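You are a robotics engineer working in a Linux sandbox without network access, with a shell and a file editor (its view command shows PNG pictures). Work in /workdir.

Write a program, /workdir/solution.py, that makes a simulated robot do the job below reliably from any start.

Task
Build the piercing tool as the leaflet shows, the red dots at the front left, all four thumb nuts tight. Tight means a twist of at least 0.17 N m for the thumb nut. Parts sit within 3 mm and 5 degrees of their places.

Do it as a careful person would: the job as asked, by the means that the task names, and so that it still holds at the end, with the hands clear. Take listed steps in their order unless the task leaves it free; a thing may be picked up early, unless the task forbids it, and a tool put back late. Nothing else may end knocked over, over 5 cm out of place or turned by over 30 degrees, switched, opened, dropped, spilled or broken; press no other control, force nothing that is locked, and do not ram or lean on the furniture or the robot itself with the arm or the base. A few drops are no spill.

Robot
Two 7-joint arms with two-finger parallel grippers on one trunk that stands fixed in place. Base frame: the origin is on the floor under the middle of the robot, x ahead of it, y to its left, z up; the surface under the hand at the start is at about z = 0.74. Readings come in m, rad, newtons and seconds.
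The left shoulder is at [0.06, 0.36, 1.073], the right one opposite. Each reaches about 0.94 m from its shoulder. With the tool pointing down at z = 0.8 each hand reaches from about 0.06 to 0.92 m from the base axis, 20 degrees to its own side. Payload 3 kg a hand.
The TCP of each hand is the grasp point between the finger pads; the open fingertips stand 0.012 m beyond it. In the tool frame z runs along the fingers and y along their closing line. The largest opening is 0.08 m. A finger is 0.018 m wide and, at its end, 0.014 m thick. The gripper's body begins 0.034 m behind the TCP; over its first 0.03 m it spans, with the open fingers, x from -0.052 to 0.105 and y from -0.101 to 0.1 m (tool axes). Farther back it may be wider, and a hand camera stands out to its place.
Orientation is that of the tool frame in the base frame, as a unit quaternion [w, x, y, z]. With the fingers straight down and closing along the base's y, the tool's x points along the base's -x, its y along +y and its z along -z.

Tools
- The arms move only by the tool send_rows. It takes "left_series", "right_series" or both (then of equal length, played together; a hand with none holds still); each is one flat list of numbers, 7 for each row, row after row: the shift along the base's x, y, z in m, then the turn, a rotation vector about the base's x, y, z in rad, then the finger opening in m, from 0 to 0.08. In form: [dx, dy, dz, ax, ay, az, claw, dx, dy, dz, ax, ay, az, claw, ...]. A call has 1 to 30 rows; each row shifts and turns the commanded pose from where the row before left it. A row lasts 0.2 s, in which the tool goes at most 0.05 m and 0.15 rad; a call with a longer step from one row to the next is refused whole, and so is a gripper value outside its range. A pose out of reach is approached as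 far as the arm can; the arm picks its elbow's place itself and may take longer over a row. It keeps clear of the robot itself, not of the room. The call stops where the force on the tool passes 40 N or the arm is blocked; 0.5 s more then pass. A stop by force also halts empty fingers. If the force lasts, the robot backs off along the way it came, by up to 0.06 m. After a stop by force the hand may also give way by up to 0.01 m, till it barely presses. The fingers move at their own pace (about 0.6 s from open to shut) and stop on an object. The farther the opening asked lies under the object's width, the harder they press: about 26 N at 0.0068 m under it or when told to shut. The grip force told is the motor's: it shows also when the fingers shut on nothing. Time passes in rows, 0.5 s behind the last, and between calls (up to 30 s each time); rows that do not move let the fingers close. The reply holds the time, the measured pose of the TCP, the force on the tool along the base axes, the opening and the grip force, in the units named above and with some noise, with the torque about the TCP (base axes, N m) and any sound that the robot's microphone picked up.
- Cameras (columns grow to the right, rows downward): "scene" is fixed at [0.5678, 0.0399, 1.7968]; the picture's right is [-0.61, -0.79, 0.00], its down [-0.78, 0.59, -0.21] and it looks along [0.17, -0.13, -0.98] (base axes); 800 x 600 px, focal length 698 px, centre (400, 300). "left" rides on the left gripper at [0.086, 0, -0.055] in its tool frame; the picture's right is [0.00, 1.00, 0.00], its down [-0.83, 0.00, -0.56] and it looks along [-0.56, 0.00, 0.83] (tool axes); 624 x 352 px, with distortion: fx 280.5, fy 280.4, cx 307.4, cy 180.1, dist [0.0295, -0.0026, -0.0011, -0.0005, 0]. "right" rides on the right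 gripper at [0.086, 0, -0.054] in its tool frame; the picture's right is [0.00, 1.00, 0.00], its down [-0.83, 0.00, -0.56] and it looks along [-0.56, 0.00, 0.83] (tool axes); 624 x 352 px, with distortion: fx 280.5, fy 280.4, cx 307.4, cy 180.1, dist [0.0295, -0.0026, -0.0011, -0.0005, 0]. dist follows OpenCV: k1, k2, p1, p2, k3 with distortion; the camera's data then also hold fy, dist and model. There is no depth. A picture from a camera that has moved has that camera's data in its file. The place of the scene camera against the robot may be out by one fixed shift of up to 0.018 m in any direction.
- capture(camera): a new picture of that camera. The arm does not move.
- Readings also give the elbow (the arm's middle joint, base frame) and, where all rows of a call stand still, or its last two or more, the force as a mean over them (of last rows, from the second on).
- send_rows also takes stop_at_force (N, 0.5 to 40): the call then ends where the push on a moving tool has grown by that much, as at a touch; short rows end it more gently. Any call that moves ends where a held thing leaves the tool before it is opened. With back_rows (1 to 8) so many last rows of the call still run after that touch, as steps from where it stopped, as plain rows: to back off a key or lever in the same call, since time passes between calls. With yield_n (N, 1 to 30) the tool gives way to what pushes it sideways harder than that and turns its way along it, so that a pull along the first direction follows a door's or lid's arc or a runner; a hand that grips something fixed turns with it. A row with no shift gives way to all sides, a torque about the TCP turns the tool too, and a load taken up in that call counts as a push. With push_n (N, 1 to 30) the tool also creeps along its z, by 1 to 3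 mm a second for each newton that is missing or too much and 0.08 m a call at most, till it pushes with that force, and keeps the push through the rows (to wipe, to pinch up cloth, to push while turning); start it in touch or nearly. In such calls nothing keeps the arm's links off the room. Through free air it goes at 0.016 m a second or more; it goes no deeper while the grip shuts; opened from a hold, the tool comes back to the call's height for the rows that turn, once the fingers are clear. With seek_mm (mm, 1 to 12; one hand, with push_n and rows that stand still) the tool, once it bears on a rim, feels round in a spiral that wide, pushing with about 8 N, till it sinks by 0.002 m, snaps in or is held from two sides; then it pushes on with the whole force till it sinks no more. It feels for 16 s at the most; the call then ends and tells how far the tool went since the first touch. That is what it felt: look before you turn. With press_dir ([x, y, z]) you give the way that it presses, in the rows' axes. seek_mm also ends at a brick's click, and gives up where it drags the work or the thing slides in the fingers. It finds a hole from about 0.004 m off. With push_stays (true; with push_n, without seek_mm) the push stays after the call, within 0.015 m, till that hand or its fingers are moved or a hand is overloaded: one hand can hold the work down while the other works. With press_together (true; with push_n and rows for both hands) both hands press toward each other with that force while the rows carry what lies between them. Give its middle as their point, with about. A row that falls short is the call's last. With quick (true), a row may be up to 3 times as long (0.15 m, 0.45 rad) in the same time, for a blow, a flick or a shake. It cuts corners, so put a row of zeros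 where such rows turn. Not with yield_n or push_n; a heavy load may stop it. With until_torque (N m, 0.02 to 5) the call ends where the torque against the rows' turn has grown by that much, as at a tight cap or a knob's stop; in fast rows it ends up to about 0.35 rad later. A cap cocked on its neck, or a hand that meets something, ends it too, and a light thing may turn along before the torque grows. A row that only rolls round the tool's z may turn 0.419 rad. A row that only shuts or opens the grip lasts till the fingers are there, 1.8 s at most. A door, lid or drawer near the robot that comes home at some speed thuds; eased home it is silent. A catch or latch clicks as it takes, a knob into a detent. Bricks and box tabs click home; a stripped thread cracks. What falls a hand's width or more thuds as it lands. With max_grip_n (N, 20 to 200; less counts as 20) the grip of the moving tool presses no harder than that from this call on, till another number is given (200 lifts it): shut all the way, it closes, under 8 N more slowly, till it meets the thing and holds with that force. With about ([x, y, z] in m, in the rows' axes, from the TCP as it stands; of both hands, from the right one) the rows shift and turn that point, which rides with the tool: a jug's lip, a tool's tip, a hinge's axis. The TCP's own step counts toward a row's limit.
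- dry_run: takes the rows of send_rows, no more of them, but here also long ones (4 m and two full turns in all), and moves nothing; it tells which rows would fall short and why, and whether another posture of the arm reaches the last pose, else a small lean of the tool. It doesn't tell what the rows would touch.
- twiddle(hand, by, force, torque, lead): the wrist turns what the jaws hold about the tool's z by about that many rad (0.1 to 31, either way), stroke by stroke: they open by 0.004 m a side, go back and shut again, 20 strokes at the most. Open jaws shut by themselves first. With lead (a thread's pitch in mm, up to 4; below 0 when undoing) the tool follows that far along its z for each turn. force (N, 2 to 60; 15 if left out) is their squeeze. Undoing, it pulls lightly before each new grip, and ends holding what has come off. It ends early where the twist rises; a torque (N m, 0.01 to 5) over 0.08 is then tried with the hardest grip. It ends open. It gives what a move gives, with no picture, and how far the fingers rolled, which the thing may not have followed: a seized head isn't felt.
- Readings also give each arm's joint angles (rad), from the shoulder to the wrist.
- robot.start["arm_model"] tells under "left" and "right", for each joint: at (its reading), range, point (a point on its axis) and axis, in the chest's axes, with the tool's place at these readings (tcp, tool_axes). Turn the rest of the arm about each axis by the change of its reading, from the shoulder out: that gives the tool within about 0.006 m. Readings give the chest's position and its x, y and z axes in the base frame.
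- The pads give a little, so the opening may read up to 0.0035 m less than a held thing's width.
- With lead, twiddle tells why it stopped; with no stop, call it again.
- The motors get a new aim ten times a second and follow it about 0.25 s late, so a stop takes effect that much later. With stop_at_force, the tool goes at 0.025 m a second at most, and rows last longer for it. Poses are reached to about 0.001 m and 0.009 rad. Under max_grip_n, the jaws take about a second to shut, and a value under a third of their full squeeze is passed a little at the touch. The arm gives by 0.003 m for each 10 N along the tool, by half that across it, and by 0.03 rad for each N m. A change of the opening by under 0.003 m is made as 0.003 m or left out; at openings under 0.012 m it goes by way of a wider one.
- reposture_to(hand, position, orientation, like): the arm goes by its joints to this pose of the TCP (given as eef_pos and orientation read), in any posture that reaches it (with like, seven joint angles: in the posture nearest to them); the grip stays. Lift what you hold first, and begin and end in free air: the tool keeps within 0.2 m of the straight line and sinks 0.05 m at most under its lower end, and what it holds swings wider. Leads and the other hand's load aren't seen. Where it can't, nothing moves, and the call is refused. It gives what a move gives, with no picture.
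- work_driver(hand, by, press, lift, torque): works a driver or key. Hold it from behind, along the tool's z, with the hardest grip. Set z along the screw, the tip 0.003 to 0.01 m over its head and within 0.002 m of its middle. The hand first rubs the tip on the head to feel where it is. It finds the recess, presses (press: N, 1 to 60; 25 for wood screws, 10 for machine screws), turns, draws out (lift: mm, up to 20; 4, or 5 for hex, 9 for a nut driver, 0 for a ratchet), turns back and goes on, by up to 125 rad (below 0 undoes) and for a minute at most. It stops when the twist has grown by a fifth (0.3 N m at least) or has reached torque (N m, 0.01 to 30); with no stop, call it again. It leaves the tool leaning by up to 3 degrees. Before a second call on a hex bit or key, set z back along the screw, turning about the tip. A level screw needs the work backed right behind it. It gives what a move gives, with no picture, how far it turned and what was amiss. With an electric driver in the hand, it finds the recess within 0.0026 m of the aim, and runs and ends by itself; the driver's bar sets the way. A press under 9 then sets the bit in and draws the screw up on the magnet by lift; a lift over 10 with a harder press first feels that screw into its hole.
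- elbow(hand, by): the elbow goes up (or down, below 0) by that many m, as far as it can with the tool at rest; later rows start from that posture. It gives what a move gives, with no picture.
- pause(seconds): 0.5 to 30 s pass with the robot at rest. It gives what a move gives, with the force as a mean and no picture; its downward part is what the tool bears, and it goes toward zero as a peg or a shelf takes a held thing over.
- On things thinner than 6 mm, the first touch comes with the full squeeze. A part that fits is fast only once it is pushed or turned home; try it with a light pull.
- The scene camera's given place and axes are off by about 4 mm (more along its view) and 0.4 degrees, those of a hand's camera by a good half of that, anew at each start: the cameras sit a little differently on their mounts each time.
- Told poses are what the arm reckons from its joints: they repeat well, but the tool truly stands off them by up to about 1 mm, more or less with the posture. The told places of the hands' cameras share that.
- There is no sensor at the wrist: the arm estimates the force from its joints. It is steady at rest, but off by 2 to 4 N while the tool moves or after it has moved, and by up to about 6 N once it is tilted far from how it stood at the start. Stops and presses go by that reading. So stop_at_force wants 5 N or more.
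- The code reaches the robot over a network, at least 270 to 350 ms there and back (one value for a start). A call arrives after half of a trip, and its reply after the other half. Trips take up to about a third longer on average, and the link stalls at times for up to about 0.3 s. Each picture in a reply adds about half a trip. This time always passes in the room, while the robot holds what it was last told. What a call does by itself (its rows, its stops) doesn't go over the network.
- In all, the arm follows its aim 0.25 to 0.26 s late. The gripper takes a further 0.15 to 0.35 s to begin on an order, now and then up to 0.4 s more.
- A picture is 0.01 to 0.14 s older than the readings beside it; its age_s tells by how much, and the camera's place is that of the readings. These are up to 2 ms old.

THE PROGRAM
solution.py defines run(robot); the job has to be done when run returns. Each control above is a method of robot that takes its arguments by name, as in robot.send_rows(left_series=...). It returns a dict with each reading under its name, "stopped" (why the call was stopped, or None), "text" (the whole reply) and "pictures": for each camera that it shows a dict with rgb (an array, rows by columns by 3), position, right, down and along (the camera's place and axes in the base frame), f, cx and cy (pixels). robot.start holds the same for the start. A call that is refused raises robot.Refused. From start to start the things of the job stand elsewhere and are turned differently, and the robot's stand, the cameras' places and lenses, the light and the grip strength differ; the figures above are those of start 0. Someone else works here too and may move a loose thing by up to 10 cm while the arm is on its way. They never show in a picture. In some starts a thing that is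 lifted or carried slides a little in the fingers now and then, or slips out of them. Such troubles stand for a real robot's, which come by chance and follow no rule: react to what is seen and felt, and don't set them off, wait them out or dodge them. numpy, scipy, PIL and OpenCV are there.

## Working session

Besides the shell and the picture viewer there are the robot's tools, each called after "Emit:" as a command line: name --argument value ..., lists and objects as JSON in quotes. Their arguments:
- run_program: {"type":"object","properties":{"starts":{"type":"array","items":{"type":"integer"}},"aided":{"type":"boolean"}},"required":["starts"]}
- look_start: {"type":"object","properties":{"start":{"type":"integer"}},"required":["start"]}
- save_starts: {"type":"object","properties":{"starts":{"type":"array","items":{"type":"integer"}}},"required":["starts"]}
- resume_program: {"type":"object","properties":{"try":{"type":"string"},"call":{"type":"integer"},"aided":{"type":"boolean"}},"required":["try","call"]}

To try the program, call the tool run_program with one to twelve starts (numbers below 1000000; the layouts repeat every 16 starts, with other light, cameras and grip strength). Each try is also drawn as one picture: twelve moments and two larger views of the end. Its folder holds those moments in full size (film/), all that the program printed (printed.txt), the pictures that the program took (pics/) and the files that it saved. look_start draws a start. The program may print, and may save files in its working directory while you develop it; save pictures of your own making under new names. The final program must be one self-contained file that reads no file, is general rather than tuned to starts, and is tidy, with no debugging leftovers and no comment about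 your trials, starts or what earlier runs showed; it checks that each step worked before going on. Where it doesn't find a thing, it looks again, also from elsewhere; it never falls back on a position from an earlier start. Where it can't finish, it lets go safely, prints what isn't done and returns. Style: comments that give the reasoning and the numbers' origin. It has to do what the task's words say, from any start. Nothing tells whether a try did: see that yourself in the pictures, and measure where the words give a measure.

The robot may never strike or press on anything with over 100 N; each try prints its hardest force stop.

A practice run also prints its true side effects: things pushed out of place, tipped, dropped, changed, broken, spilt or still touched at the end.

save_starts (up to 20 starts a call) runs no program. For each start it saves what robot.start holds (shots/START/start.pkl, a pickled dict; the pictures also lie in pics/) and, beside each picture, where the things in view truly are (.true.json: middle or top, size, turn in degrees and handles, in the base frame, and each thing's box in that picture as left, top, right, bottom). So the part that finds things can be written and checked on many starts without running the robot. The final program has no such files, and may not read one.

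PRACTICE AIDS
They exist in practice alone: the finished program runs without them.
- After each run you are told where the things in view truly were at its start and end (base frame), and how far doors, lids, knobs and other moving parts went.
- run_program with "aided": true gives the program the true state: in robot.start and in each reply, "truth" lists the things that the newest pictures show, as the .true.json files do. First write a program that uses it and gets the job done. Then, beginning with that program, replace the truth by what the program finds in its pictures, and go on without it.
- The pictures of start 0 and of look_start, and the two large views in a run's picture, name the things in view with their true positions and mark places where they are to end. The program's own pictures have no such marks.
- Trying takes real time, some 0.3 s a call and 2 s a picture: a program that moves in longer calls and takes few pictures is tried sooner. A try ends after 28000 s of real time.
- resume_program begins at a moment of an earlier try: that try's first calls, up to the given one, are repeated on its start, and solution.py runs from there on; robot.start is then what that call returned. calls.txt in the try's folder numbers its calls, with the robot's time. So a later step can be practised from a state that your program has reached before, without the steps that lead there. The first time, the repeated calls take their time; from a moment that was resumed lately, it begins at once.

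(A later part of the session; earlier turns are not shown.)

```bash
cd /workdir && ls && wc -l src/*.py && cat src/00_head.py src/10_geometry.py src/20_shapes.py
```

```text
dev
pics
runs
shots
solution.py
src
src_bak1
src_bak2
start0
v
    9 src/00_head.py
   87 src/10_geometry.py
  244 src/20_shapes.py
  334 src/30_vision.py
  189 src/40_arm.py
  215 src/50_bench.py
  252 src/60_handling.py
  129 src/65_righting.py
  274 src/70_arranging.py
  270 src/80_assembling.py
 2003 total
"""Build the piercing tool from its parts, as the leaflet shows.

The hand cameras look the table over, and shape models laid into their pictures tell where each
thing is. The bolster is drawn to where both hands reach it. Then each part is gripped, held over
its seat, seen once more together with the tool, and lowered by touch. After any setback the hand
puts down what it holds, the table is looked over anew, and the step is tried again.

Lengths are in mm and angles in rad; poses are 4 by 4 matrices in the base frame.
"""
import functools
import itertools
from typing import NamedTuple

import cv2
import numpy as np
from scipy.spatial.transform import Rotation

TABLE = 740.0  # height of the table top, as the task gives it
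UP = np.array([0.0, 0.0, 1.0])
DEG = np.pi / 180


class Setback(Exception):
    """A step did not work out; the text says what was seen or felt."""


# ---------------------------------------------------------------- geometry

ALL_ROUND = np.arange(0, 360, 10) * DEG


def turn(vector):
    return Rotation.from_rotvec(vector).as_matrix()


def turn_vector(matrix):
    return Rotation.from_matrix(matrix).as_rotvec()


def frame(origin=(0, 0, 0), axes=None):
    pose = np.eye(4)
    pose[:3, 3] = origin
    if axes is not None:
        pose[:3, :3] = axes
    return pose


def flat(x, y, z=TABLE, yaw=0.0):
    """The pose of a thing that stands upright."""
    return frame((x, y, z), turn(UP * yaw))


def shifted(pose, by):
    return frame(pose[:3, 3] + by, pose[:3, :3])


def pivoted(pose, point, vector):
    """A pose turned about a point by a rotation vector."""
    return frame(point - turn(vector) @ point, turn(vector)) @ pose


def inverse(pose):
    return frame(-pose[:3, 3] @ pose[:3, :3], pose[:3, :3].T)


def carry(pose, points):
    """Points given in a frame, expressed in the frame's parent."""
    return np.asarray(points, float) @ pose[:3, :3].T + pose[:3, 3]


def norm(vectors):
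    return np.linalg.norm(vectors, axis=-1)


def unit(vectors):
    return vectors / (norm(vectors)[..., None] + 1e-12)


def heading(vector):
    return np.arctan2(vector[1], vector[0])


def along(angle):
    return np.array([np.cos(angle), np.sin(angle), 0.0])


def wrapped(angle):
    return (angle + np.pi) % (2 * np.pi) - np.pi


def swing(start, end):
    """The rotation vector of the shortest turn from one unit vector to another."""
    axis = np.cross(start, end)
    return unit(axis) * np.arctan2(norm(axis), start @ end)


# ---------------------------------------------------------------- shapes

def block(length, width, bottom, top, x=0.0, y=0.0, corner=0.0):
    """A solid: middle, half sizes and corner radius of an outline drawn up along z."""
    return (x, y, (bottom + top) / 2, length / 2, width / 2, (top - bottom) / 2, corner)


def rod(diameter, bottom, top, x=0.0):
    return block(diameter, diameter, bottom, top, x, corner=diameter / 2)


def outline(solid, z, spacing):
    """Points round a solid's outline at a height, with the outline's direction at each."""
    x, y, _, half_x, half_y, _, corner = solid
    points, tangents = [], []
    count = max(4, round(corner * np.pi / 2 / spacing)) if corner > 2 else 1
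    for k, signs in enumerate([(1, 1), (-1, 1), (-1, -1), (1, -1)]):
        middle = np.array([x + signs[0] * (half_x - corner), y + signs[1] * (half_y - corner), z])
        for angle in (k + (np.arange(count) + 0.5) / count) * np.pi / 2:
            points.append(middle + corner * along(angle))
            tangents.append(along(angle + np.pi / 2))
        out, ahead = along((k + 1) * np.pi / 2), along((k + 2) * np.pi / 2)
        length = 2 * ((half_y if k % 2 else half_x) - corner)
        steps = round(length / spacing)
        for step in range(steps):
            points.append(middle + corner * out + ahead * length * (step + 0.5) / steps)
            tangents.append(ahead)
    return np.array(points), np.array(tangents)


def hull_of(solid, grow=0.8):
    """Points whose convex hull covers a solid."""
    solid = np.array(solid) + grow * np.array([0, 0, 0, 1, 1, 1, 1])
    return np.vstack([outline(solid, solid[2] + end * solid[5], 20)[0] for end in (-1, 1)])


def distance_to(solids, points):
    """Each point's distance from the nearest of the solids; below 0 it is inside."""
    solids = np.asarray(solids)[:, None]
    beyond = np.abs(points - solids[..., :3]) - solids[..., 3:6]
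    corner = solids[..., 6]
    x, y, z = beyond[..., 0] + corner, beyond[..., 1] + corner, beyond[..., 2]
    aside = np.hypot(x.clip(0), y.clip(0)) + np.maximum(x, y).clip(max=0) - corner
    return (np.hypot(aside.clip(0), z.clip(0)) + np.maximum(aside, z).clip(max=0)).min(0)


def hidden_by(solids, points, eye, grow):
    """Which points have one of the solids, grown by so much, between them and the eye."""
    solids = np.asarray(solids)[:, None]
    start, ray, half = points - solids[..., :3], eye - points + 1e-9, solids[..., 3:6] + grow
    near, far = (-np.sign(ray) * half - start) / ray, (np.sign(ray) * half - start) / ray
    enter, leave = near.max(-1).clip(0), far.min(-1).clip(max=1)
    # Within its bounding box a rod is hit only if the ray comes near enough to its axis.
    closest = -(start[..., :2] * ray[:, :2]).sum(-1) / (ray[:, :2] ** 2).sum(-1)
    passing = norm(start[..., :2] + closest.clip(enter, leave)[..., None] * ray[:, :2])
    is_rod = solids[..., 6] == solids[..., 3]
    return ((enter < leave) & (~is_rod | (passing < half[..., 0]))).any(0)


class Shape:
    """What a kind of thing is like, in its own frame: origin under its middle, x along it."""

    BEVEL = 0.5  # the broken edges show this far from the faces' planes

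    def __init__(self, name, colour, solids, holes=(), dot=None, tilts=()):
        """The first solid is the body, and the holes are rods. Dot is a red dot's place; tilts
        are the angles from upright, in degrees, at which it can come to rest after a fall."""
        self.name, self.colour, self.dot = name, colour, dot
        self.tilts = np.array([0, *tilts]) * DEG
        self.solids, self.holes = np.array(solids), list(holes)
        self.round = self.solids[0, 6] == self.solids[0, 3]
        self.length, self.width = 2 * self.solids[0, 3:5]
        self.top = self.solids[0, 2] + self.solids[0, 5]
        self.height = (self.solids[:, 2] + self.solids[:, 5]).max()
        self.radius = np.hypot(max(self.length, self.width) / 2 + 10, self.height)
        self.decks = {z + half_height for _, _, z, half_length, _, half_height, _ in solids
                      if half_length > 20}  # the heights at which other things can lie on it

        # A row of edges holds a point, the edge's direction there and how far it is trusted:
        # flanks mirror their surroundings and lower rims lie in shade, so they count less.
        rims = [(*outline(s, s[2] + end * (s[5] - self.BEVEL), 2.5), trust)
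                for s in solids for end, trust in ((-1, 0.3), (1, 1))]
        rims += [(*outline(s, s[2] + end * s[5], 2.0), 1) for s in self.holes for end in (-1, 1)]
        self.rims = np.vstack([np.column_stack([points, tangents, np.full(len(points), trust)])
                               for points, tangents, trust in rims])

        self.hulls = [hull_of(solid) for solid in solids]
        skin = [outline(s, z, 3.0)[0] for s in solids
                for z in np.linspace(s[2] - s[5], s[2] + s[5], int(s[5] / 2) + 2)]
        skin += [self.face(s, 4.0) for s in solids]
        self.skin = np.vstack(skin)
        face = self.face(solids[0], self.width / 8)
        self.paint = face[distance_to([solids[0]], face - UP * self.solids[0, 5]) < -1]
        if self.holes:
            self.paint = self.paint[distance_to(self.holes, self.paint) > 0.8]
        self.core = self.solids[0, :3] + 0.65 * (self.hulls[0] - self.solids[0, :3])

    @staticmethod
    def face(solid, spacing):
        """A grid of points on a solid's top."""
        x, y = (np.arange(-(half // spacing), half // spacing + 1) * spacing for half in solid[3:5])
        grid = np.array([(a, b, solid[5]) for a in x for b in y]) + solid[:3]
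        return grid[distance_to([solid], grid) < 1e-6]

    def resting(self, tilt, base=TABLE):
        """Its pose on a level base, with its axis tilted towards x and its middle over x = 0."""
        axes = turn((0, tilt, 0))
        return frame((-axes[0, 2] * self.height / 2, 0, base - (self.skin @ axes[2]).min()), axes)

    def joined(self, other, x, z):
        """This shape with another one built in."""
        shift = np.array([x, 0, z, 0, 0, 0, 0])
        return Shape(self.name, self.colour, [*self.solids, *other.solids + shift],
                     self.holes + [hole + shift for hole in other.holes])

    def edges(self, eye):
        """The edges that show from an eye, which is given in the shape's frame."""
        edges = [self.rims]
        for x, y, z, radius, _, half_height, corner in self.solids:
            towards = eye[:2] - (x, y)
            if corner == radius and norm(towards) > 2 * radius and half_height > 2:
                for side in (-1, 1):
                    angle = heading(towards) + side * np.arccos(radius / norm(towards))
                    foot = (x, y, z) + radius * along(angle)
                    edges += [[*foot + height * UP, *UP, 0.5]
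                              for height in np.arange(1.5 - half_height, half_height - 1, 2.0)]
        edges = np.vstack(edges)
        return edges[~hidden_by(self.solids, edges[:, :3], eye, -0.1 - self.BEVEL)]


# The parts' sizes were measured in calibrated close-ups. +x is the tool's right end, and -y
# its front. Studs stand at +-52, pillars at +-98, the three stations at -26, -2 and 25.
STUDS, PILLARS, STATIONS = (-52, 52), (-98, 98), (-26, -2, 25)
SIZES = ("small", "medium", "large")


def plate(name, colour, length, width, thickness, bores, solids=(), holes=()):
    holes = [rod(bore, 0, thickness, x) for x, bore in zip(STATIONS, bores)] + list(holes)
    return Shape(name, colour, [block(length, width, 0, thickness, corner=3), *solids], holes,
                 dot=(-38, 7.5 - width / 2, thickness))


BOLSTER = Shape("bolster", "blue", [
    block(236, 84, 0, 25, corner=8), rod(16, 25, 111, PILLARS[0]), rod(19, 25, 111, PILLARS[1]),
    *[rod(10, 25, 60, x) for x in STUDS], *[rod(7.5, 60, 69, x) for x in STUDS]])
DIE_PLATE = plate("die plate", "steel", 126, 44, 14, (13.7, 16.3, 19.3),
                  holes=[rod(10.4, 0, 14, x) for x in STUDS])
STRIPPER = plate("stripper plate", "brass", 126, 40, 10, (6, 8.5, 11),
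                 holes=[rod(10.4, 0, 10, x) for x in STUDS])
HOLDER = plate("punch holder", "blue", 232, 44, 14, (8.5, 10.5, 12.5),
               solids=[*[rod(28, 14, 20, x) for x in PILLARS], *[rod(10, 14, 32, x) for x in STUDS],
                       *[rod(7.5, 32, 42, x) for x in STUDS]],
               holes=[rod(16.5, 0, 20, PILLARS[0]), rod(19.3, 0, 20, PILLARS[1])])
BACKING = Shape("backing plate", "black",
                [block(126, 40, 11, 19, corner=3), *[block(22, 40, 0, 11, x) for x in STUDS]],
                [rod(10.2, 0, 19, x) for x in STUDS])
BUTTONS = [Shape(f"{size} die button", "black", [rod(outer, 0, 22)], [rod(bore, 0, 22)],
                 tilts=[90, 180])
           for size, outer, bore in zip(SIZES, (13, 15.6, 18.6), (5, 7.5, 10))]
PUNCHES = [Shape(f"{size} punch", "steel",
                 [rod(shank + 6, 44, 55), rod(shank, 19, 44), rod(tip, 0, 19)], tilts=[84])
           for size, shank, tip in zip(SIZES, (8, 10, 12), (4.5, 7, 9.5))]
SPACER = Shape("spacer", "steel", [rod(18.5, 0, 12)], [rod(10.6, 0, 12)], tilts=[90])
NUT = Shape("thumb nut", "brass", [rod(25, 5, 15), rod(16, 0, 5)], [rod(8, 0, 15)],
            tilts=[50, 90, 180])
SPRING = Shape("die spring", "brass", [rod(29.6, 0, 61)], [rod(20, 0, 61)], tilts=[90])
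STAND = Shape("punch stand", "wood", [block(170, 50, 0, 36)])
STAND_FLOOR = TABLE + 6  # where the punches' tips rest in it

# All that lies round the bolster, in kinds that look alike; large things first, as they hide most.
KINDS = [[HOLDER], [STAND], [STRIPPER], [DIE_PLATE], [BACKING], [SPRING] * 2, [NUT] * 4, BUTTONS,
         [SPACER] * 2, PUNCHES]


class Part:
    """One thing on the table, and where it was last seen."""

    def __init__(self, shape, pose=None):
        self.shape, self.pose = shape, pose

    @property
    def name(self):
        return self.shape.name

    @property
    def middle(self):
        return carry(self.pose, UP * self.shape.height / 2)

    @property
    def skin(self):
        return carry(self.pose, self.shape.skin)

    @property
    def tilt(self):
        return np.arccos(self.pose[2, 2].clip(-1, 1))

    @property
    def tumbled(self):
        return self.shape.round and self.tilt > 20 * DEG

    @property
    def bed(self):
        """A level frame under its middle, with x along it (if it is round: to its top end)."""
        lengthwise = self.pose[:3, 2 if self.shape.round else 0]
        return flat(*self.middle[:2], self.skin[:, 2].min(), heading(lengthwise))

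    def settle(self, tilt, base):
        """Take it to have come to rest on a level base, in the resting pose nearest to a tilt."""
        tilt = min(self.shape.tilts, key=lambda resting: abs(resting - tilt))
        self.pose = self.bed @ self.shape.resting(tilt, base - self.bed[2, 3])

    def span(self, tool):
        """Its size along a tool's closing line."""
        return self.shape.height if abs(tool[:3, 1] @ self.pose[:3, 2]) > 0.7 else self.shape.width

    def gap_to(self, points):
        return distance_to(self.shape.solids, carry(inverse(self.pose), points)).min()

    def overlaps(self, other):
        """The stand never does, since the punches stand in it."""
        return self.shape is not STAND and (
            self.gap_to(other.skin) < -2.5 or self.gap_to([other.middle]) < 1)


def finger_solids(opening):
    """The fingers in the tool frame: pads 18 by 14 mm, on links that splay towards the palm.

    For a pair of openings, the solids fill all that the fingers sweep in between.
    """
    inner, outer = np.min(opening) / 2, np.max(opening) / 2
    steps = [(18, 14, -6, 12, 0), (20, 18, -15, -6, 1), (21, 23, -34, -15, 3)]
    return [block(length, width + outer - inner, back, front,
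                  y=side * (gap + (inner + outer + width) / 2))
            for length, width, back, front, gap in steps for side in (-1, 1)]


# The rest of the hand in the tool frame, as it shows in the other hand's camera: palm,
# connector, camera, the camera's stalk, the wrist and the handle on it.
HAND_BODY = [block(42, 208, -115, -34, corner=12), block(32, 36, -82, -45, x=-36),
             block(35, 26, -82, -49, x=93.5), block(60, 26, -100, -68, x=50),
             rod(92, -260, -110), block(70, 100, -150, -108, y=50, corner=12)]
HAND_CORNERS = np.vstack([hull_of(solid, grow=0) for solid in HAND_BODY])
```

```bash
cd /workdir && cat src/30_vision.py
```

```text
# ---------------------------------------------------------------- pictures

class Mount:
    """How a hand camera truly sits, relative to its told place and axes."""

    # The task puts the error at some 2 to 3 mm and a quarter of a degree.
    SPREAD = np.array([3, 3, 3, 0.006, 0.006, 0.006])

    def __init__(self):
        self.error = np.zeros(6)


# Colours as logs of red over green, of blue over green and of brightness, each less the table's
# in the same picture, which takes out light and colour cast. Ranges as measured on the parts.
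COLOURS = {
    "blue": ((-0.60, 0.22, -9), (-0.08, 0.70, 9)),
    "brass": ((0.05, -1.20, -9), (0.45, -0.36, 9)),
    "wood": ((0.22, -0.38, -9), (0.45, -0.15, 9)),
    "steel": ((0.045, -0.06, -0.7), (0.16, 0.12, 9)),
    "black": ((0.02, -0.02, -9), (0.18, 0.16, -0.3)),
    "red": ((0.45, -0.80, -9), (9, 0.60, 9)),
}
# The stretch of the table between its front edge and the leaflet, as far as the arms reach.
AREA_LOW, AREA_HIGH = np.array([540.0, -680.0]), np.array([1000.0, 440.0])


def area_grid(step, z):
    x, y = np.meshgrid(*map(np.arange, AREA_LOW, AREA_HIGH, (step, step)), indexing="ij")
    return np.stack([x, y, np.full(x.shape, z)], -1)


def floor_plan(parts):
    """A function that tells how far points lie from the nearest of the parts, seen from above."""
    free = np.ones(np.flip(AREA_HIGH - AREA_LOW).astype(int), np.uint8)
    for part in parts:
        corners = carry(part.pose, np.vstack(part.shape.hulls))[:, :2] - AREA_LOW
        cv2.fillConvexPoly(free, cv2.convexHull(corners.round().astype(np.int32)), 0)
    distances = cv2.distanceTransform(free, cv2.DIST_L2, 5)

    def distance(points):
        at = (points[..., :2] - AREA_LOW).astype(int).clip(0, np.flip(free.shape) - 1)
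        return distances[at[..., 1], at[..., 0]]
    return distance


class View:
    """A picture with all that is needed to lay shapes into it."""

    def __init__(self, picture, mount, tool, opening):
        axes = np.column_stack([picture["right"], picture["down"], picture["along"]])
        self.told = frame(1000 * np.asarray(picture["position"]), turn(turn_vector(axes)))
        self.focal = np.array([picture["f"], picture.get("fy", picture["f"])])
        self.centre = np.array([picture["cx"], picture["cy"]])
        self.distortion = picture.get("dist", np.zeros(5))
        self.mount, self.tool = mount, tool
        self.fingers = [carry(tool, hull_of(solid)) for solid in finger_solids(opening)]
        self.image = cv2.GaussianBlur(picture["rgb"].astype(np.float32) / 255, (0, 0), 0.6)
        self.tints = None

    @property
    def pose(self):
        return self.told @ frame(self.mount.error[:3], turn(self.mount.error[3:]))

    def project(self, points):
        local = carry(inverse(self.pose), points)
        depth = local[..., 2].clip(1e-3)
        x, y = (local[..., 0] / depth).clip(-2, 2), (local[..., 1] / depth).clip(-2, 2)
        k1, k2, p1, p2, k3 = self.distortion
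        square = x * x + y * y
        gain = 1 + square * (k1 + square * (k2 + square * k3))
        bent = np.stack([x * gain + 2 * p1 * x * y + p2 * (square + 2 * x * x),
                         y * gain + 2 * p2 * x * y + p1 * (square + 2 * y * y)], -1)
        return bent * self.focal + self.centre

    def shows(self, points, others=(), blots=()):
        """Which points are in the picture, and behind neither a finger nor one of the others.

        Blots are parts whose whole image is left out, whatever lies before or behind.
        """
        clear = np.zeros(self.image.shape[:2], np.uint8)
        clear[3:-3, 3:-3] = 1
        for hull in self.fingers + [carry(p.pose, hull) for p in blots for hull in p.shape.hulls]:
            hull = hull[carry(inverse(self.pose), hull)[:, 2] > 10]
            if len(hull):
                pixels = self.project(hull).round().astype(np.int32)
                cv2.fillConvexPoly(clear, cv2.convexHull(pixels), 0)
        pixels = self.project(points).round().astype(int).clip(0, np.flip(clear.shape) - 1)
        shown, eye = clear[pixels[..., 1], pixels[..., 0]] > 0, self.pose[:3, 3]
        if others and shown.any():
            middle = points[shown].mean(0)
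            ray, spread = unit(middle - eye), norm(points[shown] - middle).max()
            for other in others:
                if norm(np.cross(other.middle - eye, ray)) < other.shape.radius + spread:
                    local = inverse(other.pose)
                    shown[shown] = ~hidden_by(other.shape.solids, carry(local, points[shown]),
                                              carry(local, eye), 0.8)
        return shown

    @staticmethod
    def sample(image, pixels):
        pixels = np.atleast_3d(pixels.T).T.astype(np.float32)
        return cv2.remap(image, pixels[..., 0], pixels[..., 1], cv2.INTER_LINEAR)

    def brightness(self, points):
        return self.sample(self.image, self.project(points)).mean(-1)

    def has_colour(self, colour, points):
        if self.tints is None:
            red, green, blue = cv2.split(np.log(cv2.GaussianBlur(self.image, (0, 0), 0.7) + 0.02))
            tints = cv2.merge([red - green, blue - green, green])
            grid = area_grid(6, TABLE)
            table = self.sample(tints, self.project(grid))[self.shows(grid)]
            # Shadows outnumber highlights, so the lit table lies above the median brightness.
            self.tints = tints - np.float32([*np.median(table[:, :2], 0),
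                                             np.percentile(table[:, 2], 70)])
        low, high = COLOURS[colour]
        tints = self.sample(self.tints, self.project(points)).reshape(points.shape)
        return ((tints > low) & (tints < high)).all(-1)

    def match(self, part, others, reach):
        """Look across each visible edge of a part, up to reach pixels off, for the picture's edge.

        Returns the points, their trust, the unit normals in the picture, and the offsets in
        pixels and the contrasts of what was found along these.
        """
        edges = part.shape.edges(carry(inverse(part.pose), self.pose[:3, 3]))
        points = carry(part.pose, edges[:, :3])
        shown = self.shows(points, [other for other in others if other is not part])
        points, edges = points[shown], edges[shown]
        tangents, trust = edges[:, 3:6] @ part.pose[:3, :3].T, edges[:, 6]
        if not len(points):
            return points, trust, np.zeros((0, 2)), np.zeros(0), np.zeros(0)
        pixels = self.project(points)
        ahead = unit(self.project(points + 0.1 * tangents) - pixels)
        normals = ahead[:, ::-1] * (1, -1)
        offsets = np.arange(-reach - 1, reach + 1.01, 0.5)
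        line = pixels[:, None] + normals[:, None] * offsets[:, None]
        before, on, after = (self.sample(self.image, line + k * ahead[:, None]) for k in (-1, 0, 1))
        profile = (before + on + after) / 3
        across = norm(profile[:, 2:] - profile[:, :-2])
        # What changes along the edge as well is grain, wear or some other edge that crosses it.
        strength = across - 0.5 * norm(after - before)[:, 1:-1] / 2
        peaks = (across[:, 1:-1] >= across[:, :-2]) & (across[:, 1:-1] > across[:, 2:])
        nearness = np.exp(-0.5 * (offsets[2:-2] / (0.6 * reach)) ** 2)
        best = np.argmax(peaks * strength[:, 1:-1] * nearness, 1)
        rows = np.arange(len(points))
        low, top, high = (across[rows, best + k] for k in range(3))
        fine = 0.25 * (low - high) / np.minimum(low - 2 * top + high, -1e-9)
        contrasts = peaks[rows, best] * strength[rows, best + 1]
        return points, trust, normals, offsets[best + 2] + fine.clip(-0.25, 0.25), contrasts


GRAIN = 0.012  # contrast from one pixel to the next that a picture's grain seldom passes
# How far a fit may take a part from where it is expected: shifts in mm, then turns in rad.
ON_TABLE = np.array([20, 20, 1e-3, 1e-5, 1e-5, 0.3])


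def fit(parts, views, others=(), spread=ON_TABLE, axes=np.eye(3), mounts=(), reaches=(5, 3, 2, 1.5)):
    """Move the parts, and the cameras' mounts if given, until their edges lie on the pictures'.

    Gauss-Newton with Cauchy weights; each round looks for the edges anew and less far off.
    The spread holds along the given axes.
    """
    unknowns = list(parts) + list(mounts)
    spreads = np.concatenate([spread] * len(parts) + [Mount.SPREAD] * len(mounts))
    gone = np.concatenate([np.zeros(6 * len(parts))] + [mount.error for mount in mounts])
    scene = list(dict.fromkeys([*parts, *others]))
    for reach in reaches:
        slopes, misses, weights = [], [], []
        for view, part in itertools.product(views, parts):
            points, trust, normals, offsets, contrasts = view.match(part, scene, reach)
            camera = view.pose
            local = carry(inverse(camera), points)
            pull = np.column_stack([normals, -(normals * local[:, :2]).sum(1) / local[:, 2]])
            pull *= view.focal[0] / local[:, 2:]  # pixels for each mm that the point moves
            slope = np.zeros((len(points), len(unknowns), 6))
            if view.mount in mounts:
                slope[:, unknowns.index(view.mount)] = -np.hstack([pull, np.cross(local, pull)])
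            pull = pull @ camera[:3, :3].T
            slope[:, unknowns.index(part)] = np.hstack(
                [pull @ axes, np.cross(points - part.middle, pull) @ axes])
            slopes.append(slope.reshape(len(points), len(gone)))
            misses.append(offsets)
            weights.append(trust * (contrasts / GRAIN / 3 - 0.2).clip(0, 1))
        slope, miss, weight = np.vstack(slopes) * spreads, np.hstack(misses), np.hstack(weights)
        step = np.zeros(len(gone))
        for scale in np.geomspace(reach / 2, reach / 4, 6):
            weighted = slope.T * weight / (1 + ((miss - slope @ step) / scale) ** 2)
            step = np.linalg.solve(weighted @ slope + np.eye(len(gone)),
                                   weighted @ miss - gone / spreads)
        step *= spreads
        gone += step
        for unknown, change in zip(unknowns, step.reshape(-1, 6)):
            if unknown in mounts:
                unknown.error = unknown.error + change
            else:
                turned = pivoted(unknown.pose, unknown.middle, axes @ change[3:])
                unknown.pose = shifted(turned, axes @ change[:3])


def support(part, views, others=()):
    """The shares of a part's edges and of its colour that the pictures bear out."""
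    others = [other for other in others if other is not part]
    borne, edges, paint = 0, 0, []
    for view in views:
        _, trust, _, offsets, contrasts = view.match(part, others, 2)
        borne += trust @ ((contrasts > GRAIN) & (np.abs(offsets) < 0.8))
        edges += trust.sum()
        # The top face has the truest colour, where the camera looks well onto it.
        towards = unit(carry(inverse(part.pose), view.pose[:3, 3]) - UP * part.shape.top)
        points = carry(part.pose, part.shape.paint if towards[2] > 0.4 else part.shape.core)
        paint.extend(view.has_colour(part.shape.colour, points)[view.shows(points, others)])
    return borne / (edges + 3), sum(paint) / (len(paint) + 2)


def proposals(shape, rest, views, known, ground=None):
    """Places, best first, where the views agree on a shape's colour in a level cut through it.

    Rest is its pose over the origin; ground is a known part that it may lie on.
    """
    step, upright = 1.5 if shape.round else 3.0, rest[2, 2] > 0.99
    level = carry(rest, UP * (shape.top - 0.6 if upright else shape.height / 2))[2]
    grid = area_grid(step, level)
    shown = [view.shows(grid, blots=[part for part in known if part is not ground])
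             for view in views]
    votes = sum(seen & view.has_colour(shape.colour, grid) for view, seen in zip(views, shown))
    evidence = votes / (sum(shown) + 0.3)

    span = np.arange(-shape.radius, shape.radius, 1.0)
    cut = np.array(list(itertools.product(span, span, [level])))
    local = carry(inverse(rest), cut)
    depth = distance_to(shape.solids[:len(shape.solids) if shape.round else 1], local)
    solid = distance_to(shape.holes, local) > 0.8 if upright and shape.holes else True
    inside, around = (cut[chosen][::max(1, chosen.sum() // 60) | 1, :2]
                      for chosen in ((depth < -0.5) & solid, abs(depth - 4) < 0.5))
    blur = int(shape.width / step) | 1
    cells = np.argwhere(cv2.blur(evidence, (blur, blur)) > 0.15)
    if ground:
        cells = cells[floor_plan([ground])(AREA_LOW + step * cells) < 2]
    yaws = np.arange(-180, 0, 3) if not shape.round else [0] if upright else np.arange(0, 360, 10)
    scored = []
    for yaw in np.array(yaws) * DEG:
        def mean(points):
            at = cells[:, None] + (points @ turn(UP * yaw)[:2, :2].T / step).round().astype(int)
            at = at.clip(0, np.array(evidence.shape) - 1)
            return evidence[at[..., 0], at[..., 1]].mean(1)
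        scored.append(np.column_stack([mean(inside) - 0.7 * mean(around), cells,
                                       np.full(len(cells), yaw)]))
    scored = np.vstack(scored)
    while len(scored) and scored[:, 0].max() > 0.15:
        best = scored[scored[:, 0].argmax()]
        yield flat(*(AREA_LOW + step * best[1:3]), 0, best[3])
        scored = scored[step * norm(scored[:, 1:3] - best[1:3]) > 0.8 * shape.width]


def dot_shows(part, views):
    """Whether a plate's red dot, if it has one, shows where its pose puts it."""
    if not part.shape.dot:
        return True
    dot = carry(part.pose, [part.shape.dot])
    votes = [view.has_colour("red", dot)[0] for view in views if view.shows(dot)[0]]
    return sum(votes) > 0.25 * len(votes)


def chamfer_is_up(button, views, others):
    """Whether a standing die button is upside down. The chamfer that belongs below makes that
    end's outline fall 0.65 mm short of the full radius, as measured from the bore's middle."""
    radius, bore = button.shape.width / 2, button.shape.holes[0][3]
    steps, ring = np.arange(-2.4, 2.4, 0.1), np.array([along(angle) for angle in ALL_ROUND])
    middles = button.middle + [[(x, y, button.shape.height / 2)] for x in steps for y in steps]
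    shortfalls, contrasts = [], []
    for view in views:
        outside, inside = (view.brightness(middles + (bore + by) * ring) for by in (0.6, -0.6))
        middle = middles[np.log((outside + 0.02) / (inside + 0.02)).mean(1).argmax(), 0]
        # Only the far rim stands out against the table. Pairs to both sides cancel a shift.
        away = heading(middle - view.pose[:3, 3])
        rays = np.array([along(away + side * angle * DEG)
                         for angle in range(30, 76, 5) for side in (-1, 1)])
        profile = view.brightness(middle + (radius + steps)[:, None, None] * rays)
        rise = (profile[8:] - profile[:-8]) * view.shows(middle + radius * rays, others)
        shortfalls.extend(-steps[rise.argmax(0) + 4].reshape(-1, 2).mean(1))
        contrasts.extend(rise.max(0).reshape(-1, 2).min(1).clip(1e-4))
    return np.average(shortfalls, weights=np.power(contrasts, 3)) > 0.3


def trial_fits(shape, poses, views, known, far=()):
    """(share of edges, share of colour, part) for a fit from each pose, best first."""
    trials = [Part(shape, pose) for pose in poses]
    for trial in trials:
        fit([trial], views, known, reaches=(*far, 7, 5, 3, 2, 1.5))
    return sorted(((*support(trial, views, known), trial) for trial in trials),
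                  key=lambda entry: -entry[0])


def sightings(wanted, views, known, tilt, base, ground):
    """(score, part) for whatever looks like one of the wanted parts at that tilt and height."""
    shapes = list(dict.fromkeys(part.shape for part in wanted))
    typical, lying = shapes[len(shapes) // 2], np.sin(tilt) > 0.1
    places = proposals(typical, typical.resting(tilt, base), views, known, ground)
    for place, shape in itertools.product(
            itertools.islice(places, len(wanted) + (3 if typical.round else 1)), shapes):
        rest = shape.resting(tilt, base)
        if shape.round:
            poses = [place @ flat(0, 0, 0, spin * DEG) @ rest
                     for spin in (range(0, 360, 60) if lying else [0])]
        else:
            # Colour tells a plate's place only roughly: first find its sides, then its ends.
            sides = [place @ flat(0, y, 0) @ rest for y in (0, -8, 8)]
            plate = trial_fits(shape, sides, views, known)[0][2]
            poses = [plate.pose @ flat(x, 0, 0, spin * DEG)
                     for x in range(-21, 22, 7) for spin in ((0, 180) if shape.dot else (0,))]
        for edges, paint, trial in trial_fits(shape, poses, views, known):
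            # A lying part shows mostly its flanks, whose edges are faint.
            if (edges > (0.33 if lying else 0.45) and paint > 0.3 and dot_shows(trial, views)
                    and trial.middle[0] > AREA_LOW[0]
                    and not any(part.overlaps(trial) for part in known)):
                yield edges, trial


def search(wanted, views, known, rests, is_clutter):
    """Give the wanted parts, which all look alike but for their size, the best places seen.

    Each of the rests is a tilt, a height and the known part that offers this height, if any.
    """
    found = [sighting for rest in rests for sighting in sightings(wanted, views, known, *rest)]
    placed = []
    for edges, trial in sorted(found, key=lambda entry: -entry[0]):
        free = [part for part in wanted if part.shape is trial.shape and part not in placed]
        if free and not (any(part.overlaps(trial) for part in placed) or is_clutter(trial, edges)):
            free[0].pose = trial.pose
            placed.append(free[0])
    return placed
```

```bash
cd /workdir && cat src/40_arm.py src/50_bench.py
```

```text
# ---------------------------------------------------------------- arms

FINGERS_DOWN = np.diag([-1.0, 1.0, -1.0])


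def tool_axes(yaw, tilt=0.0):
    """The hand camera looks along yaw; a positive tilt raises it and makes it look down."""
    return turn(UP * yaw) @ turn([0, tilt, 0]) @ FINGERS_DOWN


class Link:
    """The connection to the robot, with its newest readings."""

    def __init__(self, robot):
        self.robot = robot
        self.readings = robot.start

    def call(self, control, **arguments):
        try:
            reply = getattr(self.robot, control)(**arguments)
        except self.robot.Refused as refusal:
            raise Setback(f"the robot refused {control}: {refusal}") from refusal
        self.readings = {**self.readings, **reply}
        return reply


class Arm:
    # From the arm model: the wrist joint lies 207 mm behind the TCP and 88 mm beside the
    # tool's axis, and the stretched arm holds it 719 mm from the shoulder.
    WRIST_BACK, WRIST_ASIDE, STRETCH = 207.0, 88.0, 719.0
    # The last joint's range of -209 to 119 degrees, less a margin for tilted poses.
    ROLL_MIDDLE, ROLL_SPAN = -45 * DEG, 150 * DEG

    def __init__(self, link, side):
        self.link, self.side = link, side
        self.sign = 1 if side == "left" else -1
        self.shoulder = np.array([60.0, 360.0 * self.sign, 1073.0])
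        self.aim = self.pose
        self.opening = 80.0
        self.mount = Mount()
        self.load = None  # the part in the fingers
        self.grip = None  # its pose in the tool frame
        self.origin = None  # and its pose before it was taken
        self.start_joints = self.reading("joint angles").tolist()

    def reading(self, name):
        return np.asarray(self.link.readings[f"{self.side}_{name}"], float)

    @property
    def pose(self):
        w, x, y, z = self.reading("orientation")
        return frame(1000 * self.reading("eef_pos"), Rotation.from_quat([x, y, z, w]).as_matrix())

    @property
    def width(self):
        return 1000 * float(self.reading("gripper_width"))

    @property
    def force(self):
        return self.reading("wrist_force")

    def distance(self, part):
        return norm((part.middle - self.shoulder)[:2])

    def wrist(self, pose):
        ahead = pose[:3, 2]
        flange = pose[:3, 3] - self.WRIST_BACK * ahead
        home = self.shoulder - flange
        return flange + self.WRIST_ASIDE * unit(home - (home @ ahead) * ahead)

    def posture(self, pose):
        """A pose's lean from straight down and its yaw, unwrapped as the last joint has it."""
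        lean = swing(-UP, pose[:3, 2])
        yaw = heading(-(turn(-lean) @ pose[:3, 0]))
        middle = heading(pose[:3, 3] - self.shoulder) + self.sign * self.ROLL_MIDDLE
        return lean, middle + wrapped(yaw - middle), abs(wrapped(yaw - middle))

    def spare_reach(self, pose):
        """How many mm the arm could still stretch at a pose; below 0 it cannot get there."""
        if self.posture(pose)[2] > self.ROLL_SPAN:
            return -np.inf
        return self.STRETCH - norm(self.wrist(pose) - self.shoulder)

    def between(self, start, end, step, spin=0.13):
        """Poses on the way, a row apart, that turn the way round which the last joint allows."""
        (lean0, yaw0, _), (lean1, yaw1, _) = self.posture(start), self.posture(end)
        shift = end[:3, 3] - start[:3, 3]
        angle = np.hypot(yaw1 - yaw0, norm(lean1 - lean0))
        count = int(np.ceil(max(norm(shift) / step, angle / spin, 1e-6)))
        return [frame(start[:3, 3] + k * shift,
                      turn(lean0 + k * (lean1 - lean0)) @ tool_axes(yaw0 + k * (yaw1 - yaw0)))
                for k in np.arange(1, count + 1) / count]

    def path(self, goals, *steps):
        poses = [self.aim]
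        for goal in goals:
            poses += self.between(poses[-1], goal, *steps)
        return poses

    def rows(self, poses):
        return [[*(b[:3, 3] - a[:3, 3]) / 1000, *turn_vector(b[:3, :3] @ a[:3, :3].T),
                 self.opening / 1000] for a, b in zip(poses, poses[1:])]

    def can_work_at(self, *poses):
        """Ask the robot, since a strongly leaning hand brings joints to their limits. For a
        margin, the poses asked for lean by an eighth more."""
        poses = [frame(pose[:3, 3], turn(self.posture(pose)[0] / 8) @ pose[:3, :3]) for pose in poses]
        goals = [shifted(pose, UP * height) for pose in poses for height in (50, -5, 50)]
        series = {f"{self.side}_series": np.ravel(self.rows(self.path(goals, 400, 0.7))).tolist()}
        return "every row is in reach" in self.link.call("dry_run", **series)["text"]

    def relax(self):
        """Bring the elbow back to its usual place; the hand has to be in free air."""
        self.link.call("reposture_to", hand=self.side, like=self.start_joints,
                       position=self.reading("eef_pos").tolist(),
                       orientation=self.reading("orientation").tolist())
        self.aim = self.pose

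    def send(self, rows, **options):
        """Play rows. Returns why the robot stopped early, or None."""
        options[f"{self.side}_series"] = np.ravel(rows).tolist()
        reply = self.link.call("send_rows", **options)
        stopped = reply["stopped"] or next((key for key in reply if "out of reach" in key), None)
        if stopped:
            self.aim = self.pose
            if "left the tool" in stopped:
                raise Setback("what was held has slipped out")
        return stopped

    def move(self, *goals, step=40.0, opening=None, **options):
        """Go through the goals in turn. Returns why the robot stopped early, or None."""
        if opening is not None:
            self.opening = float(np.clip(opening, 0, 80))
        path = self.path(goals, step)
        for first in range(0, len(path) - 1, 30):
            piece = path[first:first + 31]
            self.aim = piece[-1]
            if stopped := self.send(self.rows(piece), **options):
                return stopped
        return None

    def settle(self, goal, within):
        """Trim the pose by its readings, since joint friction leaves it up to 1 mm off."""
        for _ in range(3):
            miss = goal[:3, 3] - self.pose[:3, 3]
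            if norm(miss[:2]) < within and abs(miss[2]) < 1:
                break
            self.aim = self.pose
            self.move(goal)

    def rise(self, height, **options):
        return self.move(shifted(self.aim, UP * height), **{"step": 8, **options})

    def seek(self):
        """Feel round for a hole with the load; the spiral also shakes a jammed part loose."""
        self.send([0] * 6 + [self.opening / 1000], push_n=8, seek_mm=2.5, press_dir=[0, 0, -1])
        self.aim = self.pose

    def ratchet(self, angle, opening):
        """Two strokes: shut, roll clockwise, open, roll back. Still rows let the arm catch up."""
        still, roll = np.zeros(6), np.append(np.zeros(3), self.aim[:3, 2] * angle / 5)
        rows = [[*row, width / 1000] for way, width in ((1, 0), (-1, opening))
                for row in [still, *[way * roll] * 5, still]]
        self.opening = opening
        return self.send(rows * 2)

    def feels_twist(self, torque):
        """Turn what is between the fingers a little; True if it resists with that torque."""
        reply = self.link.call("twiddle", hand=self.side, by=0.7, force=60, torque=torque)
        self.aim, self.opening = self.pose, self.width
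        return "torque" in (reply["stopped"] or "")

    def set_fingers(self, opening):
        self.move(self.aim, opening=opening)

    def holds(self, span):
        """The pads give by up to 3.5 mm, so the opening reads less than the width held."""
        return -3.5 < self.width - span < 1.2

    @property
    def loaded(self):
        """Whether the load is still between the fingers."""
        return self.holds(Part(self.load.shape, self.grip).span(np.eye(4)))

    def look(self):
        picture = self.link.call("capture", camera=self.side)["pictures"][self.side]
        return View(picture, self.mount, self.pose, self.width)


# ---------------------------------------------------------------- the bench

class Bench:
    """The things on the table and the two arms that move among them."""

    # Camera places (x, y, z) with yaw and tilt in degrees. They show each spot from three sides
    # or more, and their spread of yaws lays bare how the camera sits on the hand.
    LOOKOUTS = {
        "right": [(580, -110, 1030, 0, 10), (690, 20, 1010, -55, 10), (760, -260, 1010, -75, 10),
                  (740, -460, 1010, -90, 10), (580, -520, 1030, 0, 10), (580, -330, 1030, 0, 10),
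                  (760, -620, 1020, 80, 10), (760, -390, 1010, 90, 10), (760, -450, 1030, 160, 15),
                  (870, -200, 1040, 170, 22)],
        "left": [(580, 330, 1030, 0, 10), (580, 160, 1030, 0, 10), (590, -10, 1030, 0, 10),
                 (695, -15, 1010, 50, 10), (750, 170, 1010, 65, 10), (750, 460, 1010, -95, 10),
                 (760, 270, 1010, -95, 10), (760, 300, 1030, -170, 15), (870, 130, 1040, -185, 22)],
    }
    CAMERA = np.array([86.0, 0.0, -55.0])  # in the tool frame

    def __init__(self, robot):
        link = Link(robot)
        self.left, self.right = Arm(link, "left"), Arm(link, "right")
        self.mounts = [self.left.mount, self.right.mount]
        self.bolster = Part(BOLSTER)  # its shape grows with all that is built in
        self.parts = []  # what is known to stand on the table, or is in a hand
        self.missing = [self.bolster] + [Part(shape) for kind in KINDS for shape in kind]
        self.strays = set()  # what has been lost from sight, and may have turned over since
        self.overview = []  # the views of the last look round
        self.first_views, self.first_places = [], []  # how it all was before anything was moved
        # Each look round is taken from other places: a shift, and a turn in degrees.
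        self.detours = itertools.cycle([((0, 0, 0), 0), ((-20, 45, -25), 18),
                                        ((-20, -45, -25), -18)])

    def loose(self, *shapes):
        return [part for part in self.parts if part.shape in shapes]

    def needed(self, shape):
        if not self.loose(shape):
            raise Setback(f"the {shape.name} has not been found")
        return self.loose(shape)

    def clearance(self, arm, pose, opening, ignore=()):
        """The least gap in mm between the arm at a pose, with its load, and anything else."""
        cloud = np.vstack([np.zeros((1, 3))] + [
            part.skin for part in self.parts
            if part is not arm.load and part not in ignore
            and norm(part.middle - pose[:3, 3]) < part.shape.radius + 300])
        gaps = [carry(pose, HAND_CORNERS)[:, 2].min() - TABLE]
        # The forearm is 55 mm in radius, and forks 75 mm to one side to hold the wrist joint.
        wrist = arm.wrist(pose)
        for end in (wrist, wrist + 75 * unit(np.cross(wrist - pose[:3, 3], pose[:3, 2]))):
            if end[2] < 950:  # nothing stands above 875 mm
                forearm = unit(arm.shoulder - end)
                nearest = end + ((cloud - end) @ forearm).clip(0)[:, None] * forearm
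                gaps.append(min(norm(cloud - nearest).min(), end[2] - TABLE) - 55)
        local = carry(inverse(pose), cloud)
        for solids in (finger_solids(opening), HAND_BODY):
            solids = np.array(solids)
            middles, halves = solids[:, :3], solids[:, 3:6] + 15
            near = local[((local > (middles - halves).min(0))
                          & (local < (middles + halves).max(0))).all(1)]
            gaps.append(distance_to(solids, near).min(initial=15))
        return min(gaps)

    def load_clearance(self, arm, pose):
        if not arm.load:
            return 50.0
        at = pose @ arm.grip
        # Someone may have moved a low part into the way; most are 14 mm high or less.
        gaps = [carry(at, np.vstack(arm.load.shape.hulls))[:, 2].min() - TABLE - 14]
        for part in self.parts:
            if part is not arm.load and norm(part.middle - at[:3, 3]) < part.shape.radius + 130:
                local = carry(inverse(at), part.skin)
                gaps.append(distance_to(arm.load.shape.solids, local).min())
        return min(gaps)

    def park(self, arm):
        """Draw an arm back behind the table's edge, out of the other's way and light."""
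        rest = frame((400, 450 * arm.sign, 1050), tool_axes(0))
        if norm(arm.aim[:3, 3] - rest[:3, 3]) > 20:
            arm.move(shifted(arm.aim, UP * max(0, 950 - arm.aim[2, 3])), rest, step=48)

    def travel(self, arm, goal, opening=None):
        """Go up, across at the least height that leaves 12 mm to everything, and down."""
        self.park(self.right if arm is self.left else self.left)
        sweep = (arm.width if arm.load else 0, max(arm.width, opening or 0))
        # An empty hand would pass over a spring that someone has moved. A load is kept low, where
        # a fall does it less harm.
        lowest = goal[2, 3] if arm.load else max(goal[2, 3], TABLE + SPRING.height + 22)
        for level in np.arange(lowest, 1100, 10):
            start, end = (shifted(pose, UP * max(0, level - pose[2, 3])) for pose in (arm.aim, goal))
            if all(self.load_clearance(arm, pose) > 12 and self.clearance(arm, pose, sweep) > 12
                   for pose in [end, start] + arm.between(start, end, 15)):
                break
        # Separate calls keep the corners sharp.
        stopped = level - arm.aim[2, 3] > 2 and arm.move(start, step=25)
        stopped = stopped or arm.move(end, opening=opening, step=25 if arm.load else 45)
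        miss = inverse(end) @ arm.pose
        if norm(miss[:3, 3]) > 1.5 or norm(turn_vector(miss[:3, :3])) > 0.015:
            arm.aim = arm.pose
        if not stopped and not np.allclose(arm.aim, goal):
            stopped = arm.move(goal, step=12, stop_at_force=15)
        if stopped or norm(arm.pose[:3, 3] - goal[:3, 3]) > 5:
            arm.aim = arm.pose
            raise Setback(f"the {arm.side} arm did not get to its goal ({stopped})")

    def look_round(self):
        views = []
        shift, spin = next(self.detours)
        for arm in (self.right, self.left):
            for x, y, z, yaw, tilt in self.LOOKOUTS[arm.side]:
                axes = tool_axes((yaw + spin) * DEG, tilt * DEG)
                pose = frame(np.add((x, y, z), shift) - axes @ self.CAMERA, axes)
                if arm.spare_reach(pose) > 5:
                    self.travel(arm, pose, opening=80)
                    views.append(arm.look())
        return views

    def relocate(self, part, views, roughly=False):
        """Correct a part's place by new pictures; False if it does not show near there.

        A thing that was pulled or has rolled is known only roughly: to 10 mm and 15 degrees.
        """
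        others, bed = [other for other in self.parts if other is not part], part.bed
        spins = (0, -6, 6, -12, 12, -18, 18) if roughly else (0,)
        # A plate's long sides match wherever it lies along them.
        slides = (0,) if part.shape.round else (0, -8, 8, -16, 16)
        poses = [bed @ flat(x, 0, 0, spin * DEG) @ inverse(bed) @ part.pose
                 for x, spin in itertools.product(slides, spins)]
        far = (16, 12) if roughly else ()
        edges, paint, trial = trial_fits(part.shape, poses, views, others, far)[0]
        # Dark parts in the hand's shadow have faint edges, and steel mirrors other colours.
        if edges > 0.45 or (part.shape.round and edges > 0.2 and edges + paint / 2 > 0.5):
            part.pose = trial.pose
            return True
        return False

    def find_bolster(self, views):
        """Its many edges also show how the cameras sit, which the small parts then need."""
        rest = BOLSTER.resting(0)
        for place in itertools.islice(proposals(BOLSTER, rest, views, []), 3):
            trial = Part(self.bolster.shape, place @ rest)
            errors = [mount.error for mount in self.mounts]
            fit([trial], views, mounts=self.mounts, reaches=(12, 9, 6, 4, 3, 2))
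            slid = [trial.pose @ flat(x, 0, 0) for x in range(-32, 33, 8)]
            trial = trial_fits(trial.shape, slid, views, [])[0][2]
            fit([trial], views, mounts=self.mounts)
            if support(trial, views)[0] > 0.5:
                self.bolster.pose = trial.pose
                return self.note_found([self.bolster])
            for mount, error in zip(self.mounts, errors):
                mount.error = error
        raise Setback("the bolster is not to be seen")

    def note_found(self, parts):
        self.parts += parts
        self.missing = [part for part in self.missing if part not in parts]

    def note_lost(self, part):
        self.parts.remove(part)
        self.missing.append(part)
        self.strays.add(part)

    def check(self, arm, part, roughly=False):
        """Look at a part from where the hand is, and correct its place."""
        if not self.relocate(part, [arm.look()], roughly):
            raise Setback(f"the {part.name} does not show where it should be")

    def rests(self, wanted):
        """How and on what the wanted parts may be resting: as laid out, or as they fell."""
        shape = wanted[0].shape
        rests = [(0, STAND_FLOOR, stand) for stand in self.loose(STAND) if shape in PUNCHES]
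        last_seen = [part.middle for part in wanted if part.pose is not None]
        if not last_seen:
            return rests or [(0, TABLE, None)]
        bases = [(TABLE, None)] + [
            (TABLE + deck, part) for part in self.parts for deck in part.shape.decks
            if floor_plan([part])(np.array(last_seen)).min() < 40]
        return rests + [(tilt, *base) for base in bases for tilt in shape.tilts]

    def is_clutter(self, trial, edges):
        """Whether a sighting showed nearly as well at first, when no part was there."""
        if not self.first_views or floor_plan(self.first_places)(trial.middle) < 10:
            return False
        before = trial_fits(trial.shape, [trial.pose], self.first_views, self.first_places)
        return edges - before[0][0] < 0.2

    def take_stock(self, views):
        """Check what is known, and search for the rest."""
        for part in list(self.parts):
            # Seen from all round, an upright part bears out half of its edges or more.
            if not (self.relocate(part, views) and support(part, views, self.parts)[0] > 0.52
                    and dot_shows(part, views)):
                self.note_lost(part)
        if self.bolster in self.missing:
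            self.find_bolster(views)
        for kind in KINDS:
            if wanted := [part for part in self.missing if part.shape in kind]:
                rests = self.rests(wanted)
                self.note_found(search(wanted, views, self.parts, rests, self.is_clutter))
        fit(self.parts, views, mounts=self.mounts, reaches=(3, 2, 1.5, 1.5))

    def survey(self):
        """Look the table over, and again from other places while something is missing."""
        for _ in range(3):
            self.overview = self.look_round()
            self.take_stock(self.overview)
            if not self.missing:
                break
        else:
            print("not to be seen: " + ", ".join(part.name for part in self.missing))
        if not self.first_views and not self.missing:
            self.first_views = self.overview
            self.first_places = [Part(part.shape, part.pose) for part in self.parts]
```

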